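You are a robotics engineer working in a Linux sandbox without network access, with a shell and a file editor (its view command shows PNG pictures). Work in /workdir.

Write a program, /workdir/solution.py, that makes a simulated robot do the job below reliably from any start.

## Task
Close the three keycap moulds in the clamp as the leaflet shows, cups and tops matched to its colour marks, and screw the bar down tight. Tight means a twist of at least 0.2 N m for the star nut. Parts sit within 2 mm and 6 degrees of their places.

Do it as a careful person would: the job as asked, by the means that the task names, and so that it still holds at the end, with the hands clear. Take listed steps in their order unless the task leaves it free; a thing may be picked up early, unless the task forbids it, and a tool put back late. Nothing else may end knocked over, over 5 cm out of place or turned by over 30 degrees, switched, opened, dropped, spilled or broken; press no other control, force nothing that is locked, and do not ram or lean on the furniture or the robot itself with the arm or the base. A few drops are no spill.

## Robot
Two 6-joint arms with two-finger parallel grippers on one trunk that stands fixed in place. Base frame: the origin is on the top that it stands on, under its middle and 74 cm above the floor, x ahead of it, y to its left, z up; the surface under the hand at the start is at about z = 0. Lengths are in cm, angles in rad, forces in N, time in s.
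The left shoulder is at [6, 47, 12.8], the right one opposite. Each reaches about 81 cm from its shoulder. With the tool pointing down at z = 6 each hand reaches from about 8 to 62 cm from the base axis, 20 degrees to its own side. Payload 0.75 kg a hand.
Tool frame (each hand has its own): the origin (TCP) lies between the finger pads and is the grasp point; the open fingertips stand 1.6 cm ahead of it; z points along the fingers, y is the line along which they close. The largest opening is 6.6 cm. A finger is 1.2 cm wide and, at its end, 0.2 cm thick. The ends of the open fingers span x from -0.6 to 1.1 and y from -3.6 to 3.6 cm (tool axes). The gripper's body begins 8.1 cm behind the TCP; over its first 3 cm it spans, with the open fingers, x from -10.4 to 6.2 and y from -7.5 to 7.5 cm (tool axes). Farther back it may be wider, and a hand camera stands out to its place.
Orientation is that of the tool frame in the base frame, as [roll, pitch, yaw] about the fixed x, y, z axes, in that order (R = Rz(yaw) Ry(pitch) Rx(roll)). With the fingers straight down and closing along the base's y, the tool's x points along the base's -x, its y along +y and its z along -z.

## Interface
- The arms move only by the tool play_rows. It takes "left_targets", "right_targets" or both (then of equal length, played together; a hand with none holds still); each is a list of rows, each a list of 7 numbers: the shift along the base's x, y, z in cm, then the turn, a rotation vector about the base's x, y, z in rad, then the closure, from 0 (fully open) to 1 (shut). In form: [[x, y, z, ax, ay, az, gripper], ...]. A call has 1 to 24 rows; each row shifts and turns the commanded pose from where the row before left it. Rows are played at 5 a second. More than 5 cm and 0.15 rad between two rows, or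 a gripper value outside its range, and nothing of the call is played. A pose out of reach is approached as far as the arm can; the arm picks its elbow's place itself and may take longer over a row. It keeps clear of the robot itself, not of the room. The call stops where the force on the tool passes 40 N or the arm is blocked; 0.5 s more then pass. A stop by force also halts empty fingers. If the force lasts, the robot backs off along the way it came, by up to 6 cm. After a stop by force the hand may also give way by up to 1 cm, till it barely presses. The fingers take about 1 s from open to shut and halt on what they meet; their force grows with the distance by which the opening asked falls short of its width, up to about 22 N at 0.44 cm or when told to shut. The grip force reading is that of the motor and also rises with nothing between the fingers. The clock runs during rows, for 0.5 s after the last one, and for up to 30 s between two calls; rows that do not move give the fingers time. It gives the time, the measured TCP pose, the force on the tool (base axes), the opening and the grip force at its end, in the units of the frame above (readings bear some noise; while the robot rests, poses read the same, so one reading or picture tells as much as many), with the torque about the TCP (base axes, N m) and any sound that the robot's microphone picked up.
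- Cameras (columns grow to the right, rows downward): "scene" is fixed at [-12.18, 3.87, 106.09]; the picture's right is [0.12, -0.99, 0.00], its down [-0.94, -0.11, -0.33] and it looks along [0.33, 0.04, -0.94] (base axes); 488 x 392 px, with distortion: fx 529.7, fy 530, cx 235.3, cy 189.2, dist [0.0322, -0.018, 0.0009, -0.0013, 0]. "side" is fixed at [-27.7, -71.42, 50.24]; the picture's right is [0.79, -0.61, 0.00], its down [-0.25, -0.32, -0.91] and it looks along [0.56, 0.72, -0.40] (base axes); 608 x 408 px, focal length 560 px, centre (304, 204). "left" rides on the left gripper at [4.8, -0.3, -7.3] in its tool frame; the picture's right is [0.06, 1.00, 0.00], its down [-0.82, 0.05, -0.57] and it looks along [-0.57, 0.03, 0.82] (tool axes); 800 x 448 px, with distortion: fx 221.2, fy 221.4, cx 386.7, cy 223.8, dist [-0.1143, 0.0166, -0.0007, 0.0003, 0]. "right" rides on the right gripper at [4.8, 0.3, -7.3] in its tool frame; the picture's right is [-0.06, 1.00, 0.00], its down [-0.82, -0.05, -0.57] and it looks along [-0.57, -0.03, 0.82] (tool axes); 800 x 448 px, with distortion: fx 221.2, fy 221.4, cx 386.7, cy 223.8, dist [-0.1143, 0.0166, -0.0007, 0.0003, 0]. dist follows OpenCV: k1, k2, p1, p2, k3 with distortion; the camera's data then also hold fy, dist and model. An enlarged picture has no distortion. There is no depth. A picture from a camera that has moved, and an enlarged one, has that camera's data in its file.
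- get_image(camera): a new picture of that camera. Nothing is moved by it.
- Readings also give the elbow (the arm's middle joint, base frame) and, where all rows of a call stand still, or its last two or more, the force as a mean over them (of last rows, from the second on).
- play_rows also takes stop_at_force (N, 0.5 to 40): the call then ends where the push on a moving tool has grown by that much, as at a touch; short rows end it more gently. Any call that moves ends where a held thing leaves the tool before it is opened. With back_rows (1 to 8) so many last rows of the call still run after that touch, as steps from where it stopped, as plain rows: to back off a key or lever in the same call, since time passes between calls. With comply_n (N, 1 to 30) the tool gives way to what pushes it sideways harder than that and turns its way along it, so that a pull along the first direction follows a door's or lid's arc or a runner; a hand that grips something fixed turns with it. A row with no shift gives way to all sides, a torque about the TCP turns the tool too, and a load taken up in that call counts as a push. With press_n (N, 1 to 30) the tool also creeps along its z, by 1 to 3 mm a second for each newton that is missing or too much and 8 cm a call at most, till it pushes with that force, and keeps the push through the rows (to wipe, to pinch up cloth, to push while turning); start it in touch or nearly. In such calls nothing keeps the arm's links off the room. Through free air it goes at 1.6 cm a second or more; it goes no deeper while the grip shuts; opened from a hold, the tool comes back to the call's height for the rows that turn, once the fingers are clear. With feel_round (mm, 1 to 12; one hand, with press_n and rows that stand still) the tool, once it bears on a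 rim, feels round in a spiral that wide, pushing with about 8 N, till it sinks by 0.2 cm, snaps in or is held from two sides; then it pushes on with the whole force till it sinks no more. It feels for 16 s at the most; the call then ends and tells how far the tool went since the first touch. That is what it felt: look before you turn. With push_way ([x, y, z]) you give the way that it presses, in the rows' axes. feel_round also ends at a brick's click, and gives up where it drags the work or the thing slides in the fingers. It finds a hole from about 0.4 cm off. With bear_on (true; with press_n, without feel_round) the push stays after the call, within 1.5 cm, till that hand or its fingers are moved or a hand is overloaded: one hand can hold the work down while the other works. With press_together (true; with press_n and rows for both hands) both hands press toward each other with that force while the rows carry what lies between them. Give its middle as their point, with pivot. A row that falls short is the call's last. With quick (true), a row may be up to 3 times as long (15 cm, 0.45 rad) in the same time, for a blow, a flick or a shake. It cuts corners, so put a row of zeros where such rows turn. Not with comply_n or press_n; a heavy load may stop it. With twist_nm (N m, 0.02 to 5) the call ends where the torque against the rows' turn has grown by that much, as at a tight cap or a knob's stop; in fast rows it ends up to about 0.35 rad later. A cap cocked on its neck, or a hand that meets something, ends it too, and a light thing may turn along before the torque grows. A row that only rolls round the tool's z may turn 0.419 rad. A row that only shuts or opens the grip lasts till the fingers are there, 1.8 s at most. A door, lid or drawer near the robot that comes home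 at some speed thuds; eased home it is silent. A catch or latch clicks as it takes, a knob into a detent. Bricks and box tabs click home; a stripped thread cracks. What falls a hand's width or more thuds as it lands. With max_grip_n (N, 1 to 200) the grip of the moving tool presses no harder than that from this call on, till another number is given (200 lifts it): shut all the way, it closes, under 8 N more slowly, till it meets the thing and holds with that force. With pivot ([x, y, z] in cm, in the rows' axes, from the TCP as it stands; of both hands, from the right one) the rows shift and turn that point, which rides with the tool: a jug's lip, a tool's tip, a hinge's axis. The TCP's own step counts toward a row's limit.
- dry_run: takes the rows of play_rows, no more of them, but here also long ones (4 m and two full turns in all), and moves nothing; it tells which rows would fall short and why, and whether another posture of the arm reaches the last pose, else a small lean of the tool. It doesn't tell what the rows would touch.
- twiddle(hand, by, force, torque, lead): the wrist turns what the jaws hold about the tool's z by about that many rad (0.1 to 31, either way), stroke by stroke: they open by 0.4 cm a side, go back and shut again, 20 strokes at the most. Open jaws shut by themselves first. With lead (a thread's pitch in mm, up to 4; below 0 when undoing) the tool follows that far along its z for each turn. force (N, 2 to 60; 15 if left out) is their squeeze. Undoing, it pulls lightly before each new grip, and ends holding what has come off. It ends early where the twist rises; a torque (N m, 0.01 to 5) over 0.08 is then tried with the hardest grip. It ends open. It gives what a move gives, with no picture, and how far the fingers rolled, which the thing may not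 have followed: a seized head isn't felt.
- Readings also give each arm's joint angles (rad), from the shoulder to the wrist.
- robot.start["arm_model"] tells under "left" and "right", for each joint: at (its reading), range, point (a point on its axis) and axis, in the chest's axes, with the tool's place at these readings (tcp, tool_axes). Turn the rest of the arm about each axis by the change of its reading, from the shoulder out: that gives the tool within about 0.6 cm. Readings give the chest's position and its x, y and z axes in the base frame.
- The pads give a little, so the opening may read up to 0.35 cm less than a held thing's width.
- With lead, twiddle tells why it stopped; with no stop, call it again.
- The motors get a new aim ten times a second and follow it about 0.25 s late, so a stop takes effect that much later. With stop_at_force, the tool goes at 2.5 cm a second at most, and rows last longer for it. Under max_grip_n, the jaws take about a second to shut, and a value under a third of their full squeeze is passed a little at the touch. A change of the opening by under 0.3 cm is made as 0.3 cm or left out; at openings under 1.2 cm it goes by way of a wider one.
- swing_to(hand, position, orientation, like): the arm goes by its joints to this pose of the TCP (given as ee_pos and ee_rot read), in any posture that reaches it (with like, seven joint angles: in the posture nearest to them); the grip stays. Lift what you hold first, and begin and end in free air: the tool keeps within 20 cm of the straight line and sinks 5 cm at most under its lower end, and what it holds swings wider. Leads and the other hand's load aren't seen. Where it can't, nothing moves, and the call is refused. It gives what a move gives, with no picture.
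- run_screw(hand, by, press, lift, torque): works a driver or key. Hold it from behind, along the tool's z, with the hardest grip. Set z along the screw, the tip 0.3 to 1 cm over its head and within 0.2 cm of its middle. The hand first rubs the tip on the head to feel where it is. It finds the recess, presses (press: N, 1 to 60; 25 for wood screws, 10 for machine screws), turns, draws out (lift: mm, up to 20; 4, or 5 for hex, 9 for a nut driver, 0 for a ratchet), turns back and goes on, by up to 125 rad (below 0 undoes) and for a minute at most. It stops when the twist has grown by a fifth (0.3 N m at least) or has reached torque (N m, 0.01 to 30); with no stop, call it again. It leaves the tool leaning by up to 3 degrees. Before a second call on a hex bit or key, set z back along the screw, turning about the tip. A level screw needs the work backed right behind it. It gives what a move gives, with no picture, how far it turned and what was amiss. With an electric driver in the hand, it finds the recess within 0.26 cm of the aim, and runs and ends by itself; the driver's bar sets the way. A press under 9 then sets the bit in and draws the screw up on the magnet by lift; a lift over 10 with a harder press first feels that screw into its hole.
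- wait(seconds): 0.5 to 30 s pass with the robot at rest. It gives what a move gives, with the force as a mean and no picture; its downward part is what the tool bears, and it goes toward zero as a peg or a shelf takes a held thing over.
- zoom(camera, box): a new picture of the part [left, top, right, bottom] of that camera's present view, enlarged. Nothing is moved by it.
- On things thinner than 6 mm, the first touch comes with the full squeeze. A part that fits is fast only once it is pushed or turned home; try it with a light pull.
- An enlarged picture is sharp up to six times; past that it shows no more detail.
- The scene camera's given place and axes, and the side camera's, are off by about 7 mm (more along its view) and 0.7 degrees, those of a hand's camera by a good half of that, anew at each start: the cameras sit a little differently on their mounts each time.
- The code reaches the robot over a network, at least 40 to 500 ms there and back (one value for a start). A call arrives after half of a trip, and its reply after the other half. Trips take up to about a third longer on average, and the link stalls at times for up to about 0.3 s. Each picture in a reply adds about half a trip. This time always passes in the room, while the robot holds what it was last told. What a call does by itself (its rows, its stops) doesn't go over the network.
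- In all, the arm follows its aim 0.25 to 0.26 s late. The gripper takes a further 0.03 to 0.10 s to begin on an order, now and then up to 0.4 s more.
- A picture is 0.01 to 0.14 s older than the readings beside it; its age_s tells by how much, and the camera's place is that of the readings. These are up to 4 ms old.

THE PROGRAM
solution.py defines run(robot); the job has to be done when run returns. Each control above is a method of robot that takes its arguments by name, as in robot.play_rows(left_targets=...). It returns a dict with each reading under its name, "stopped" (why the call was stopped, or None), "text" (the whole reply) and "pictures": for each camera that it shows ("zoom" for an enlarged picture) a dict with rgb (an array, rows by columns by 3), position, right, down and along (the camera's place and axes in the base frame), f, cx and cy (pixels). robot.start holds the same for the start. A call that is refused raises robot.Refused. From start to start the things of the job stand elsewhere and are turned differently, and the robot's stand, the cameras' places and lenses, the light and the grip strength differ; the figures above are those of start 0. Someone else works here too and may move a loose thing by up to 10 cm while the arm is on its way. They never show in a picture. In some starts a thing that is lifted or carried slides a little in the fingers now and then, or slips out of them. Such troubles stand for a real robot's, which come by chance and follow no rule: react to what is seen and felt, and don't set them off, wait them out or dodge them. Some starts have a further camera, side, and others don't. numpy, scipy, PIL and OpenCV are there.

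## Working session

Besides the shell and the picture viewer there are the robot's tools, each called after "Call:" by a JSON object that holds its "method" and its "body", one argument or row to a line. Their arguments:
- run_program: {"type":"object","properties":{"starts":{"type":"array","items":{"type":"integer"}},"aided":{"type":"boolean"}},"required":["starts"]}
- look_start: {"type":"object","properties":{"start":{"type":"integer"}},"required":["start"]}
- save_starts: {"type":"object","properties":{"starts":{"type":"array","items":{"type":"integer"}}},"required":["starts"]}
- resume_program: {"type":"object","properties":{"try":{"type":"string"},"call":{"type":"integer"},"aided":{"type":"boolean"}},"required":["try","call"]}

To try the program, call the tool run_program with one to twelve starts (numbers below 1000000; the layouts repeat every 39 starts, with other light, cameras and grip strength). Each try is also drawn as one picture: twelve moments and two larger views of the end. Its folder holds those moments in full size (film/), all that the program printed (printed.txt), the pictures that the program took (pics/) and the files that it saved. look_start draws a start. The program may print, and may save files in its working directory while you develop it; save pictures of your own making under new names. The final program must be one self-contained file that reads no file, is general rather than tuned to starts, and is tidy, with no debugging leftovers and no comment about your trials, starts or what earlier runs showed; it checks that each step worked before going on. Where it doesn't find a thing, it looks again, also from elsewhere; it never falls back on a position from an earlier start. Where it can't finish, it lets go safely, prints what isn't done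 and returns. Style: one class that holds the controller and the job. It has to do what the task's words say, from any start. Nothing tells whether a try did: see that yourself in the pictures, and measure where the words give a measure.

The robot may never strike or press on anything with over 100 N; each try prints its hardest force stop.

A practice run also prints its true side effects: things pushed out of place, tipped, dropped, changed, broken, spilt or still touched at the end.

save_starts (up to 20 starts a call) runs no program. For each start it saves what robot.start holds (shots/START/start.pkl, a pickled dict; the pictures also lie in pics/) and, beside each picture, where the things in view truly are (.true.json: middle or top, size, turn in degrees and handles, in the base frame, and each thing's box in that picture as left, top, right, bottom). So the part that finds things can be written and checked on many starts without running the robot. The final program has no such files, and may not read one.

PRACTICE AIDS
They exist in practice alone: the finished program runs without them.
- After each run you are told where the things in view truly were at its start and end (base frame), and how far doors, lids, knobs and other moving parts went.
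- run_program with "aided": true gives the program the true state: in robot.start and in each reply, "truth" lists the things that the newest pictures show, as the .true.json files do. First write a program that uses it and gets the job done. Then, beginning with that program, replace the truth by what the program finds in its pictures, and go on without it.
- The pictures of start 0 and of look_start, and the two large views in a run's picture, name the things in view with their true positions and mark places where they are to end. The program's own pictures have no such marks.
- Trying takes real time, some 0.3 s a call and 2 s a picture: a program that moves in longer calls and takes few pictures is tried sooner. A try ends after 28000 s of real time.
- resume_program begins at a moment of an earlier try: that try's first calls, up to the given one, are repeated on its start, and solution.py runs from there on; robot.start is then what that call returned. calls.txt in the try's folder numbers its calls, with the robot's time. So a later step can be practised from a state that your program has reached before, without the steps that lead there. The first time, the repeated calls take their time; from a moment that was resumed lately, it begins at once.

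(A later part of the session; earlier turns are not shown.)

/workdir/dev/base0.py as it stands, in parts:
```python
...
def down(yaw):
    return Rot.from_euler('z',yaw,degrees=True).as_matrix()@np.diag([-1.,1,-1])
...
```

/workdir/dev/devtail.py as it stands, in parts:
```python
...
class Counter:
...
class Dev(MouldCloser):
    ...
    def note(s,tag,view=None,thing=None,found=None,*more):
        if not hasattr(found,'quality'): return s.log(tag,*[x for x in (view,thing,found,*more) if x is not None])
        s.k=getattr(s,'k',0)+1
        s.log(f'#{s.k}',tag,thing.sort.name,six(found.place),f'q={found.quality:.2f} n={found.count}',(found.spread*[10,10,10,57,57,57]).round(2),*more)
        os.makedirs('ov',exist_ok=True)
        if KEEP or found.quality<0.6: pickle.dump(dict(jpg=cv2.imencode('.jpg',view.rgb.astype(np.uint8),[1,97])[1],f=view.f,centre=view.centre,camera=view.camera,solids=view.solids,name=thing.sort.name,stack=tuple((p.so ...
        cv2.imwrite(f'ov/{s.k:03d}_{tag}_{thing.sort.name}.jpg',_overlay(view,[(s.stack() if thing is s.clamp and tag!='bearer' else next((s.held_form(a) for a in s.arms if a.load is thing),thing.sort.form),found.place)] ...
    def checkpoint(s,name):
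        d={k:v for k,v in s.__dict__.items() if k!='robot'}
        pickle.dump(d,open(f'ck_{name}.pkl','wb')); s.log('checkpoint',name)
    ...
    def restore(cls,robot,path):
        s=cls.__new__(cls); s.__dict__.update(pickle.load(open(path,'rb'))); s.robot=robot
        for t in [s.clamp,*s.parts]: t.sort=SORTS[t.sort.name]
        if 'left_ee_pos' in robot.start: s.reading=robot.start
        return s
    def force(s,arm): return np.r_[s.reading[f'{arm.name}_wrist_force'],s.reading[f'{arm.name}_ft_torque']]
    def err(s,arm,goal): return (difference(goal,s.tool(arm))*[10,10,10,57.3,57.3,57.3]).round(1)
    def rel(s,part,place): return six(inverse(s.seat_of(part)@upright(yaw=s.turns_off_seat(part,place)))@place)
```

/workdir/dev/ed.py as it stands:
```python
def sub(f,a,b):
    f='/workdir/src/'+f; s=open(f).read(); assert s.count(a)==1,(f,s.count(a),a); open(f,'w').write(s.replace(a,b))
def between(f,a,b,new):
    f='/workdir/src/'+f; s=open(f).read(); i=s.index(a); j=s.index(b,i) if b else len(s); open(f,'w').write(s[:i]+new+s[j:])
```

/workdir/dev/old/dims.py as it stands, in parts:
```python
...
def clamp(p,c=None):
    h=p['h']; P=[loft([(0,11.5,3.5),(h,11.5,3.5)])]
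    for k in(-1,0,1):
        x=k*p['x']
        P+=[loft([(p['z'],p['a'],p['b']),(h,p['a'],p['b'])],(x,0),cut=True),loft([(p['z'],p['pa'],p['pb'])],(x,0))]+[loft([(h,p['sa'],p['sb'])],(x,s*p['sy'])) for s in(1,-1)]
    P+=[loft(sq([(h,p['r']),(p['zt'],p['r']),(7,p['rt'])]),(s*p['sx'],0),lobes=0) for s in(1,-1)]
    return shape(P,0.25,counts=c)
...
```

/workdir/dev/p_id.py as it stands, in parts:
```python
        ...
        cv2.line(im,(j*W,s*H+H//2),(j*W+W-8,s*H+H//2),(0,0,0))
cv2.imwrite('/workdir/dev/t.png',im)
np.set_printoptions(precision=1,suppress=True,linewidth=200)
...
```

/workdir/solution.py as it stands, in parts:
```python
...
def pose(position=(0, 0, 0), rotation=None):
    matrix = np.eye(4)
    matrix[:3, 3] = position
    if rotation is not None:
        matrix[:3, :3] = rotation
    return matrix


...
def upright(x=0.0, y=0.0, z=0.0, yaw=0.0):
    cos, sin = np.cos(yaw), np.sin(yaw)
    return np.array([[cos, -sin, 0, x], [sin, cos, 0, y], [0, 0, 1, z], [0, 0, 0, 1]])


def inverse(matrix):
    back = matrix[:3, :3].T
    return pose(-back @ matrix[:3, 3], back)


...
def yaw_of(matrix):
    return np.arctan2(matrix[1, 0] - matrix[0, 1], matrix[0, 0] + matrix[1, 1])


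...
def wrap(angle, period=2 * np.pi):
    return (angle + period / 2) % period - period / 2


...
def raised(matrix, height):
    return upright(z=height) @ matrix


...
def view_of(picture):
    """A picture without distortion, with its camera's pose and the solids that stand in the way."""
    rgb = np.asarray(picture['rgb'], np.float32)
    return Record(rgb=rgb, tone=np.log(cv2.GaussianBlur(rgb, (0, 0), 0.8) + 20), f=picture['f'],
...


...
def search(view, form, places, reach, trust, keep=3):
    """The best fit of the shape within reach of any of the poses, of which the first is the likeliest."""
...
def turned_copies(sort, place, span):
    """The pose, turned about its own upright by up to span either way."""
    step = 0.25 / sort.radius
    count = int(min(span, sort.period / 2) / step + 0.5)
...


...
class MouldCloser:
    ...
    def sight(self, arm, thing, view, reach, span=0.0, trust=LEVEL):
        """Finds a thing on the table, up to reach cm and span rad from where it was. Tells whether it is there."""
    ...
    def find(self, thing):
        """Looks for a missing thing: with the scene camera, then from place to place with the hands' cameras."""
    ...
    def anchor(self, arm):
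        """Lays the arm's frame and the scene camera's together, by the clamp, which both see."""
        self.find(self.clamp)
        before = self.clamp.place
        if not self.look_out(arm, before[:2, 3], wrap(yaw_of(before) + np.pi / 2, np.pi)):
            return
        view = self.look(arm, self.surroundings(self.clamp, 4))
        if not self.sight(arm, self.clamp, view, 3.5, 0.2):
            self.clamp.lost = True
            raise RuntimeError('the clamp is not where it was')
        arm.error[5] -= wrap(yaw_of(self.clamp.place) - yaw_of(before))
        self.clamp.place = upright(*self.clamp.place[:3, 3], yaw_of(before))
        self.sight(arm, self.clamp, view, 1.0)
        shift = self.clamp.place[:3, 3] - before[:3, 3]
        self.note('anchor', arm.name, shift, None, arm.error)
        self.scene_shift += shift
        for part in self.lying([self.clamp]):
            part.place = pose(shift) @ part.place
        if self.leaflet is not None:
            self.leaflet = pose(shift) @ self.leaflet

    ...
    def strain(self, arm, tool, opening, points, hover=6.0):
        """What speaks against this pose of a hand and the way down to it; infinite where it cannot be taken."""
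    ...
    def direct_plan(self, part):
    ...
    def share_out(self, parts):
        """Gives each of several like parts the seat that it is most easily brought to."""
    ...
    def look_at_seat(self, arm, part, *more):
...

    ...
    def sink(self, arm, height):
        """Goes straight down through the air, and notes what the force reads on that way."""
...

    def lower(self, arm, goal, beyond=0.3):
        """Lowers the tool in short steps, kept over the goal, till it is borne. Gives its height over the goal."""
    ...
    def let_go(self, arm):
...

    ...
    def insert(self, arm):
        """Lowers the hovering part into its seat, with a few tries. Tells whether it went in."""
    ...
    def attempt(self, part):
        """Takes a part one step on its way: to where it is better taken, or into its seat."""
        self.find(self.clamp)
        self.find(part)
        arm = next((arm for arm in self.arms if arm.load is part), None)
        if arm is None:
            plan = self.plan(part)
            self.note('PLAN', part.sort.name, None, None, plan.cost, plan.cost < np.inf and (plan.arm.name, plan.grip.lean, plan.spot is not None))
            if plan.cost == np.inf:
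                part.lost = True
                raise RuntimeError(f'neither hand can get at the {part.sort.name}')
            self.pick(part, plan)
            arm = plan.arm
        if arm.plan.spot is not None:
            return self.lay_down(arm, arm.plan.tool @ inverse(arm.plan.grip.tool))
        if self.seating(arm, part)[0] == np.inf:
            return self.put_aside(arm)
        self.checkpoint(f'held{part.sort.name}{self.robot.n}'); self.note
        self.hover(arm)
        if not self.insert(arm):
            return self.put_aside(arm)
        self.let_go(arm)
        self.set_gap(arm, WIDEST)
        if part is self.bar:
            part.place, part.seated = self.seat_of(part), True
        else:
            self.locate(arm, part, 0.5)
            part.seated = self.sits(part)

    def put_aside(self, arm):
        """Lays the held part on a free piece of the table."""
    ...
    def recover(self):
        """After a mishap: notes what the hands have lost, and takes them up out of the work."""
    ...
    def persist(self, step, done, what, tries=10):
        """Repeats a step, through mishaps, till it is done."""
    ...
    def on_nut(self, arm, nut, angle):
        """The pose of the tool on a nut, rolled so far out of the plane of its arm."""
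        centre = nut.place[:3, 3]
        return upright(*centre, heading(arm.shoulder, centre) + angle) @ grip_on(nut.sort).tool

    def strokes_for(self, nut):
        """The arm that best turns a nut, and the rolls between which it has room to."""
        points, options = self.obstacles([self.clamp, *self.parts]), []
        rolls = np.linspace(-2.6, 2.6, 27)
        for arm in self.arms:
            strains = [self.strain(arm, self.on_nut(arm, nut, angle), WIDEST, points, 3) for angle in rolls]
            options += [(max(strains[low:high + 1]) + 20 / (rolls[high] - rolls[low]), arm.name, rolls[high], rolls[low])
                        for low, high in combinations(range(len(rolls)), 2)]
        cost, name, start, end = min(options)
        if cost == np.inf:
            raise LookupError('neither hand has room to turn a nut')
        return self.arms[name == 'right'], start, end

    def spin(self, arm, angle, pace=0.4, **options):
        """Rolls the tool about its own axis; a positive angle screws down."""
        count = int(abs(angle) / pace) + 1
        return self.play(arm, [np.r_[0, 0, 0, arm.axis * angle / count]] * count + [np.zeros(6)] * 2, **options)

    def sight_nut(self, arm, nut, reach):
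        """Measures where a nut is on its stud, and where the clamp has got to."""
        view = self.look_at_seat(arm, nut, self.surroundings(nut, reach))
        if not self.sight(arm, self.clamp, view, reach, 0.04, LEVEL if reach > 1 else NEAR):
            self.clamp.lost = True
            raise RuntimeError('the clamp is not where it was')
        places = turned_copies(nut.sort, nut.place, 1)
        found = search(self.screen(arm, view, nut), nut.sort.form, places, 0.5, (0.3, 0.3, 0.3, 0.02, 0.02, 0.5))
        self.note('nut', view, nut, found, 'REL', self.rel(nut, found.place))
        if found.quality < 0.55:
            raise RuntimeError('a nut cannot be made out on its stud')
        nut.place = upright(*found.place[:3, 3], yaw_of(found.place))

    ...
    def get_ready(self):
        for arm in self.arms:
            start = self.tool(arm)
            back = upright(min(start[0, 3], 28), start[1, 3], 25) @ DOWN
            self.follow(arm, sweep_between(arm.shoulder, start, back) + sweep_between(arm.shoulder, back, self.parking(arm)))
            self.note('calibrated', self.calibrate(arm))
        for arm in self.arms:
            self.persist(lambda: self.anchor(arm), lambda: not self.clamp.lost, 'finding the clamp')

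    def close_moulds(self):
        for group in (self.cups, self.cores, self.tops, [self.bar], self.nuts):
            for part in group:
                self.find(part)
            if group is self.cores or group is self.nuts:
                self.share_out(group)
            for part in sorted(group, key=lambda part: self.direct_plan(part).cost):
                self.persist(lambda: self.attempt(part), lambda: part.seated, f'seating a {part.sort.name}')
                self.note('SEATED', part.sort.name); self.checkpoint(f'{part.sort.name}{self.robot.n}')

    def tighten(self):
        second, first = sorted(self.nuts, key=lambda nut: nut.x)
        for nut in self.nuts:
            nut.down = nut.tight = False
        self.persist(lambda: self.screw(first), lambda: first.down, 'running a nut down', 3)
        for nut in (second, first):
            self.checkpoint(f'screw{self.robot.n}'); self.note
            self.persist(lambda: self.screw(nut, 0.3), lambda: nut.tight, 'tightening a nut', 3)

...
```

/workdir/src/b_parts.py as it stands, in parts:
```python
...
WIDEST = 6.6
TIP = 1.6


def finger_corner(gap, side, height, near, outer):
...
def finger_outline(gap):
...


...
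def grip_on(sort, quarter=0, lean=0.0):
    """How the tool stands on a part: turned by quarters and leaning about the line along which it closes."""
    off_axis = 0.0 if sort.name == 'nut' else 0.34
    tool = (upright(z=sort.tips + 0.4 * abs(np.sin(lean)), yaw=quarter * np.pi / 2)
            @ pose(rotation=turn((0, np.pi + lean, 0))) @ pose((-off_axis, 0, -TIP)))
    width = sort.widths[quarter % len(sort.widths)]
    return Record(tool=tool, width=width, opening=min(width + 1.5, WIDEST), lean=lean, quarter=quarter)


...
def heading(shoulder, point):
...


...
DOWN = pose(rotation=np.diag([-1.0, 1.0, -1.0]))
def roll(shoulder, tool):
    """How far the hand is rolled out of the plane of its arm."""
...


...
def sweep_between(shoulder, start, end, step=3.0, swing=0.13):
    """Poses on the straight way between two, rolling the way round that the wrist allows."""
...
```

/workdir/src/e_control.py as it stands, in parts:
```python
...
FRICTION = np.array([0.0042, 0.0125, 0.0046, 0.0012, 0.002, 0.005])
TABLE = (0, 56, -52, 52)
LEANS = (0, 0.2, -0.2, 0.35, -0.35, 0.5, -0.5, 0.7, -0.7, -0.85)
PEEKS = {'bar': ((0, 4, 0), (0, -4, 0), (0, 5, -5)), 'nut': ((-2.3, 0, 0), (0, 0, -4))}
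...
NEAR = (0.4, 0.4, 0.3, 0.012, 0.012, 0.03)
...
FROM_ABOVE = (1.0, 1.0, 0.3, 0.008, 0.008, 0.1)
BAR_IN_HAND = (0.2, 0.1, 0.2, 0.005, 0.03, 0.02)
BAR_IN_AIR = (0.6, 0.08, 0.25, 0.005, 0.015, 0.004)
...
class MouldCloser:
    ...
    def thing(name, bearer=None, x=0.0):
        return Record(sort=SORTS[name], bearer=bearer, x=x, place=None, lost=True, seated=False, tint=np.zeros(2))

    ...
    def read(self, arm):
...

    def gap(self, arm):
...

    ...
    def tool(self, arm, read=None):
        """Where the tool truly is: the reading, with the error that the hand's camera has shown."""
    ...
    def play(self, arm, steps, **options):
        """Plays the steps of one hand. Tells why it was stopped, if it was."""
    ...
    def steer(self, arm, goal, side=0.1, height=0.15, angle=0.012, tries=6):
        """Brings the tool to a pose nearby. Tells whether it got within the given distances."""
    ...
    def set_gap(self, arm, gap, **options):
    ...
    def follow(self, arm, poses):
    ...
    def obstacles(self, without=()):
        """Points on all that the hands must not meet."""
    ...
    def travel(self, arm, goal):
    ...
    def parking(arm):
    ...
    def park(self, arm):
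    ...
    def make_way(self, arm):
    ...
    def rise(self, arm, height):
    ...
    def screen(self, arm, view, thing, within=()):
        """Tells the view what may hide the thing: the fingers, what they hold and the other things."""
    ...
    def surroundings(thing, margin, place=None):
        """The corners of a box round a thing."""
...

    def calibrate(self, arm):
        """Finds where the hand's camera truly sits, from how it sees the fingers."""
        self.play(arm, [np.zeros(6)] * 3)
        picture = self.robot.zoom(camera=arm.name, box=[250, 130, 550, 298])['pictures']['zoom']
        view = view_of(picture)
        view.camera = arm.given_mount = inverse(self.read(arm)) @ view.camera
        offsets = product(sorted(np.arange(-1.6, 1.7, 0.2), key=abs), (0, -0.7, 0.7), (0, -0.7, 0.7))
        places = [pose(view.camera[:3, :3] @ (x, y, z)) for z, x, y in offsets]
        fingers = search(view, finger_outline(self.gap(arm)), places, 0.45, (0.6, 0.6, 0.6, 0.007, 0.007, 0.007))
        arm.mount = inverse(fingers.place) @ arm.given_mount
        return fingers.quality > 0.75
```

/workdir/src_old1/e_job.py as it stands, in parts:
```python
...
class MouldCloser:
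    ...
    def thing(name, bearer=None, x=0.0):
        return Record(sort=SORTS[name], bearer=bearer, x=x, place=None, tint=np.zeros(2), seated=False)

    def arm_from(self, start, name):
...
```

```bash
cd /workdir && cp -r src src_old2 && cat > src/i_nuts.py <<'E'

    # ------------------------------------------------------------ screwing the nuts down

    def on_nut(self, arm, nut, angle):
        """The pose of the tool on a nut, rolled so far out of the plane of its arm."""
        centre = nut.place[:3, 3] + (0, 0, 0.15)
        return upright(*centre, heading(arm.shoulder, centre) + angle) @ grip_on(nut.sort).tool

    def rolled(self, arm):
        return roll(arm.shoulder, self.tool(arm))

    def strokes_for(self, nut):
        """The arm that best turns a nut, and the rolls between which it has room to."""
        points, options = self.obstacles([self.clamp, *self.parts]), []
        rolls = np.linspace(-2.6, 2.6, 27)
        for arm in self.arms:
            strains = [self.strain(arm, self.on_nut(arm, nut, angle), WIDEST, points, 3) for angle in rolls]
            options += [(max(strains[low:high + 1]) + 20 / (rolls[high] - rolls[low]), arm.name, rolls[high], rolls[low])
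                        for low, high in combinations(range(len(rolls)), 2) if high - low > 3]
        cost, name, start, end = min(options)
        if cost == np.inf:
            raise LookupError('neither hand has room to turn a nut')
        return self.arms[name == 'right'], start, end

    def spin(self, arm, angle, pace, **options):
        """Rolls the tool about its own axis; a positive angle screws down."""
        count = int(abs(angle) / pace) + 1
        return self.play(arm, [np.r_[0, 0, 0, arm.axis * angle / count]] * count, **options)

    def sight_nut(self, arm, nut, reach=0.8):
        """Measures where the clamp has got to, and how a nut stands on its stud."""
        view = self.look_at_seat(arm, nut, self.surroundings(nut, reach))
        if not (reach < 1 and self.sight(arm, self.clamp, view, reach, 0.04, NEAR)
                or self.sight(arm, self.clamp, view, 2.5, 0.2)):
            self.clamp.lost = True
            raise RuntimeError('the clamp is not where it was')
        places = turned_copies(nut.sort, nut.place, 1)
        found = search(self.screen(arm, view, nut), nut.sort.form, places, 0.5, ON_STUD)
        self.note('nut', view, nut, found, 'REL', self.rel(nut, found.place))
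        if found.quality < 0.55:
            raise RuntimeError('a nut cannot be made out on its stud')
        nut.place = upright(*found.place[:3, 3], yaw_of(found.place))

    def go_to_nut(self, nut):
        """Brings an open hand over a nut. Gives the arm and the rolls between which its strokes go."""
        self.find(self.clamp)
        arm, start, end = self.strokes_for(nut)
        self.checkpoint(f'screw{self.robot.n}'); self.note('SCREW', arm.name, start, None, end)
        self.make_way(arm)
        self.travel(arm, raised(self.on_nut(arm, nut, start), 3))
        self.set_gap(arm, WIDEST)
        self.sight_nut(arm, nut, 2.0)
        self.steer(arm, raised(self.on_nut(arm, nut, start), 1.3), 0.3, 0.3, 0.02, tries=2)
        self.sight_nut(arm, nut)
        return arm, start, end

    def take_nut(self, arm, nut, off_axis):
        goal = self.on_nut(arm, nut, self.rolled(arm)) @ pose((-off_axis, 0, 0))
        if not self.steer(arm, goal, 0.07, 0.12, 0.012):
            self.steer(arm, goal, 0.14, 0.16, 0.02)
        self.set_gap(arm, 0)
        self.note('shut', self.err(arm, goal), self.gap(arm), None, self.force(arm))
        if not 2.3 < self.gap(arm) < 3.1:
            raise RuntimeError('the fingers have missed a nut')

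    def run_down(self, nut):
        """Spins a nut, held on the tool's axis, till it is just above the bar. A cocked nut is turned back."""
        arm, start, end = self.go_to_nut(nut)
        for _ in range(int(45 / (start - end))):
            if nut.place[2, 3] < NUT_DOWN:
                break
            self.take_nut(arm, nut, 0)
            if self.spin(arm, self.rolled(arm) - end, 0.4, twist_nm=0.25) and nut.place[2, 3] > NUT_DOWN + 0.25:
                self.spin(arm, self.rolled(arm) - start, 0.2)
            self.note('spun', self.rolled(arm), self.gap(arm), None, self.force(arm))
            self.set_gap(arm, 5.5)
            self.spin(arm, self.rolled(arm) - start, 0.4)
            self.sight_nut(arm, nut)
        self.rise(arm, 4)

    def turn_firmly(self, arm, nut, step):
        """Turns the hand by a step about the stud. Gives how far the nut went on its thread, and the twist."""
        before = yaw_of(nut.place) - yaw_of(self.clamp.place)
        x, y = map(float, nut.place[:2, 3] - self.tool(arm)[:2, 3])
        self.spin(arm, step, 0.14, pivot=[x, y, 0.0])
        twist = self.reading[f'{arm.name}_ft_torque'][2]
        self.sight_nut(arm, nut)
        gain = before - yaw_of(nut.place) + yaw_of(self.clamp.place)
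        self.note('firm', step, wrap(gain - step / 2, nut.sort.period) + step / 2, None, self.gap(arm), self.force(arm), self.rolled(arm))
        return wrap(gain - step / 2, nut.sort.period) + step / 2, twist

    def tighten_one(self):
        """Gives the higher of the loose nuts a stroke, held in the middle of the pads, till the fingers slide on it.

        A nut is tight once it has stood fast against the whole twist, with neither nut turning since.
        """
        nut = max((nut for nut in self.nuts if not nut.tight), key=lambda nut: (not nut.stalled, nut.place[2, 3]))
        arm, _, end = self.go_to_nut(nut)
        self.take_nut(arm, nut, PAD_MIDDLE)
        self.play(arm, [np.r_[0, 0, -0.25, 0, 0, 0]] * 2)
        gained = slipped = twist = withstood = 0.0
        while slipped < 0.28 and self.rolled(arm) > end + 0.2:
            step = 0.16 if twist > 0.22 or (nut.stalled and gained < 0.3) else 0.36
            gain, twist = self.turn_firmly(arm, nut, step)
            gained, slipped = gained + gain, slipped + step - gain
            withstood = max(withstood, twist) if gain < step / 2 else 0.0
        self.set_gap(arm, 5.5)
        self.rise(arm, 4)
        nut.stalled = withstood > 0
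        if gained > 0.15:
            for each in self.nuts:
                each.tight = False
        else:
            nut.tight = withstood > TIGHT + WRIST_FRICTION and nut.place[2, 3] < NUT_DOWN + 0.05
        self.note('STROKE', nut.x, gained, None, slipped, withstood, nut.place[2, 3], nut.tight)
E
cat > src/j_job.py <<'E'

    # ------------------------------------------------------------ the job

    def get_ready(self):
        for arm in self.arms:
            start = self.tool(arm)
            back = upright(min(start[0, 3], 28), start[1, 3], 25) @ DOWN
            self.follow(arm, sweep_between(arm.shoulder, start, back) + sweep_between(arm.shoulder, back, self.parking(arm)))
            self.calibrate(arm)
        for arm in self.arms:
            self.persist(lambda: self.anchor(arm), lambda: not self.clamp.lost, 'finding the clamp')

    def close_moulds(self):
        for group in (self.cups, self.cores, self.tops, [self.bar], self.nuts):
            for part in group:
                self.persist(lambda: self.find(part), lambda: not part.lost, f'finding a {part.sort.name}')
            if group is self.cores or group is self.nuts:
                self.share_out(group)
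            for part in sorted(group, key=lambda part: self.direct_plan(part).cost):
                self.persist(lambda: self.attempt(part), lambda: part.seated, f'seating a {part.sort.name}')
                self.note('SEATED', part.sort.name); self.checkpoint(f'{part.sort.name}{self.robot.n}')

    def screw_down(self):
        for nut in self.nuts:
            self.persist(lambda: self.run_down(nut), lambda: nut.place[2, 3] < NUT_DOWN, 'running a nut down', 4)
        self.persist(self.tighten_one, lambda: all(nut.tight for nut in self.nuts), 'tightening the nuts', 30)

    def withdraw(self):
        """Lays down what a hand still holds, and takes both hands clear."""
        self.recover()
        for arm in self.arms:
            try:
                if arm.load:
                    self.put_aside(arm)
                self.park(arm)
            except TROUBLES + (self.robot.Refused,) as trouble:
                print(f'The {arm.name} hand stays where it is: {trouble}.')
                if arm.load:
                    self.sink(arm, 0.5)
                    self.lower(arm, raised(self.tool(arm), -(self.tool(arm) @ arm.hold)[2, 3]))
                    self.let_go(arm)

    def report(self):
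        left = [f'a {part.sort.name} is not in its place' for part in self.parts if not part.seated]
        left += ['a nut is not known to be tight' for nut in self.nuts if not nut.tight]
        print(f'Not done: {"; ".join(left)}.' if left else 'The moulds are closed and both nuts are tight.')

    def run(self):
        for stage in ((self.get_ready, self.close_moulds, self.screw_down), (self.withdraw,)):
            try:
                for step in stage:
                    step()
            except TROUBLES + (self.robot.Refused,) as trouble:
                print(f'Giving up: {trouble}.')
        self.report()
E
cat > /tmp/e.py <<'E'
import sys; sys.path.insert(0,'/workdir/dev')
from ed import *
sub('b_parts.py',"TIP = 1.6\n","TIP = 1.6\nPAD_MIDDLE = 0.34\n")
sub('b_parts.py',"0.0 if sort.name == 'nut' else 0.34","0.0 if sort.name == 'nut' else PAD_MIDDLE")
sub('e_control.py',"TABLE = (0, 56, -52, 52)\n","WRIST_FRICTION = 0.1\nTIGHT = 0.2\nNUT_DOWN = 5.68\nTROUBLES = (LookupError, RuntimeError)\nTABLE = (0, 56, -52, 52)\n")
sub('e_control.py',"BAR_IN_HAND =","ON_STUD = (0.3, 0.3, 0.3, 0.02, 0.02, 0.5)\nBAR_IN_HAND =")
sub('e_control.py',"place=None, lost=True, seated=False, tint=np.zeros(2))","place=None, tint=np.zeros(2),\n                      lost=True, seated=False, stalled=False, tight=False)")
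between('e_control.py','    def calibrate(self, arm):',None,'''    def calibrate(self, arm):
        """Finds where the hand's camera truly sits, from how it sees the fingers; if need be against other ground."""
        for angle in (0, 1.2, -2.4, -0.8):
            self.spin(arm, angle, 0.4)
            self.play(arm, [np.zeros(6)] * 2)
            view = view_of(self.robot.zoom(camera=arm.name, box=[250, 130, 550, 298])['pictures']['zoom'])
            view.camera = arm.given_mount = inverse(self.read(arm)) @ view.camera
            offsets = product(sorted(np.arange(-1.6, 1.7, 0.2), key=abs), (0, -0.7, 0.7), (0, -0.7, 0.7))
            places = [pose(view.camera[:3, :3] @ (x, y, z)) for z, x, y in offsets]
            fingers = search(view, finger_outline(self.gap(arm)), places, 0.45, (0.6, 0.6, 0.6, 0.007, 0.007, 0.007))
            self.note('calibrated', fingers.quality)
            if fingers.quality > 0.7:
                arm.mount = inverse(fingers.place) @ arm.given_mount
                return
        raise LookupError(f'the {arm.name} camera does not show the fingers')
''')
E
python3 /tmp/e.py
cat > dev/build.sh <<'E'
#!/bin/bash
# build.sh [experiment file] ; without one: the final program
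cd /workdir
if [ -n "$1" ]; then cat src/[a-y]_*.py dev/devtail.py "$1" > solution.py; else cat src/[a-z]_*.py | grep -v 'self.note' > solution.py; fi
python3 -m py_compile solution.py
E
dev/build.sh && grep -c . solution.py; grep -h calibrated runs/030*/log.txt
cat > dev/x20.py <<'E'
def run(robot):
    s=Dev.restore(Counter(robot),'/workdir/runs/032_start2/ck_down.pkl'); s.robot.n=838
    for p in s.parts: p.stalled=p.tight=False
    s.screw_down(); s.withdraw(); s.report()
E
dev/build.sh dev/x20.py
```

```text
1313
[3 t=6] calibrated True
[6 t=12] calibrated True
[3 t=4] calibrated True
[6 t=11] calibrated True
[3 t=6] calibrated True
[6 t=12] calibrated True
[3 t=5] calibrated True
[6 t=11] calibrated True
```

Call:
{"method": "resume_program", "body": {
  "try": "032_start2",
  "call": 838
}}

```text
start 2: the program ran to its end; ended at 2066 s after 495 calls; force stops 0; side effects: none; picture: runs/038_start2/film.png
truly, at the start (base frame, cm): mould clamp middle [25.0, 0.0, 3.5], turned -90.0 degrees; mould cup middle [16.7, 2.7, 1.4], turned 105.0 degrees; mould cup middle [26.9, 16.7, 1.4], turned -115.0 degrees; mould cup middle [34.5, 13.7, 1.4], turned 100.0 degrees; stem core middle [22.8, 33.4, 1.2], turned -81.0 degrees; stem core middle [28.3, -25.0, 1.2], turned -143.0 degrees; stem core middle [8.6, -12.5, 1.2], turned 39.0 degrees; mould top middle [17.4, -20.1, 0.8], turned -114.0 degrees; mould top middle [8.8, -3.4, 0.8], turned -171.0 degrees; mould top middle [17.6, 13.2, 0.8], turned 2.0 degrees; pressure bar middle [35.0, -7.0, 0.5], turned 88.0 degrees; star nut middle [31.7, 32.0, 0.7], turned 106.0 degrees; star nut middle [21.2, -26.9, 0.7], turned 98.0 degrees; mould leaflet middle [50.5, 15.6, 13.3], turned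 -84.0 degrees; volume knob middle [34.2, 45.1, 0.8], turned -90.0 degrees; pad keycap middle [29.4, 45.1, 0.6], turned -88.0 degrees
truly, at the end (base frame, cm): mould clamp middle [24.7, -0.1, 3.5], turned -91.0 degrees; mould cup middle [24.7, -0.1, 2.2], turned 89.0 degrees; mould cup middle [24.5, -6.1, 2.2], turned 89.0 degrees; mould cup middle [24.8, 5.9, 2.2], turned 89.0 degrees; mould top middle [24.5, -6.1, 3.8], turned -91.0 degrees; mould top middle [24.9, 5.9, 3.8], turned 89.0 degrees; mould top middle [24.7, -0.1, 3.8], turned -91.0 degrees; pressure bar middle [24.7, -0.2, 5.1], turned 89.0 degrees; star nut middle [24.9, 10.1, 6.2], turned 89.0 degrees; star nut middle [24.5, -10.3, 6.2], turned 109.0 degrees; pad switch middle [19.8, 54.7, 0.8], turned -91.0 degrees; pad switch middle [24.6, 54.7, 0.8], turned -84.0 degrees; pad switch middle [19.8, 59.5, 0.8], turned -96.0 degrees; pad switch middle [24.6, 59.5, 0.8], turned -89.0 degrees; pad switch middle [19.8, 49.9, 0.8], turned -86.0 degrees; pad switch middle [24.6, 49.9, 0.8], turned -92.0 degrees
The moulds are closed and both nuts are tight.
```

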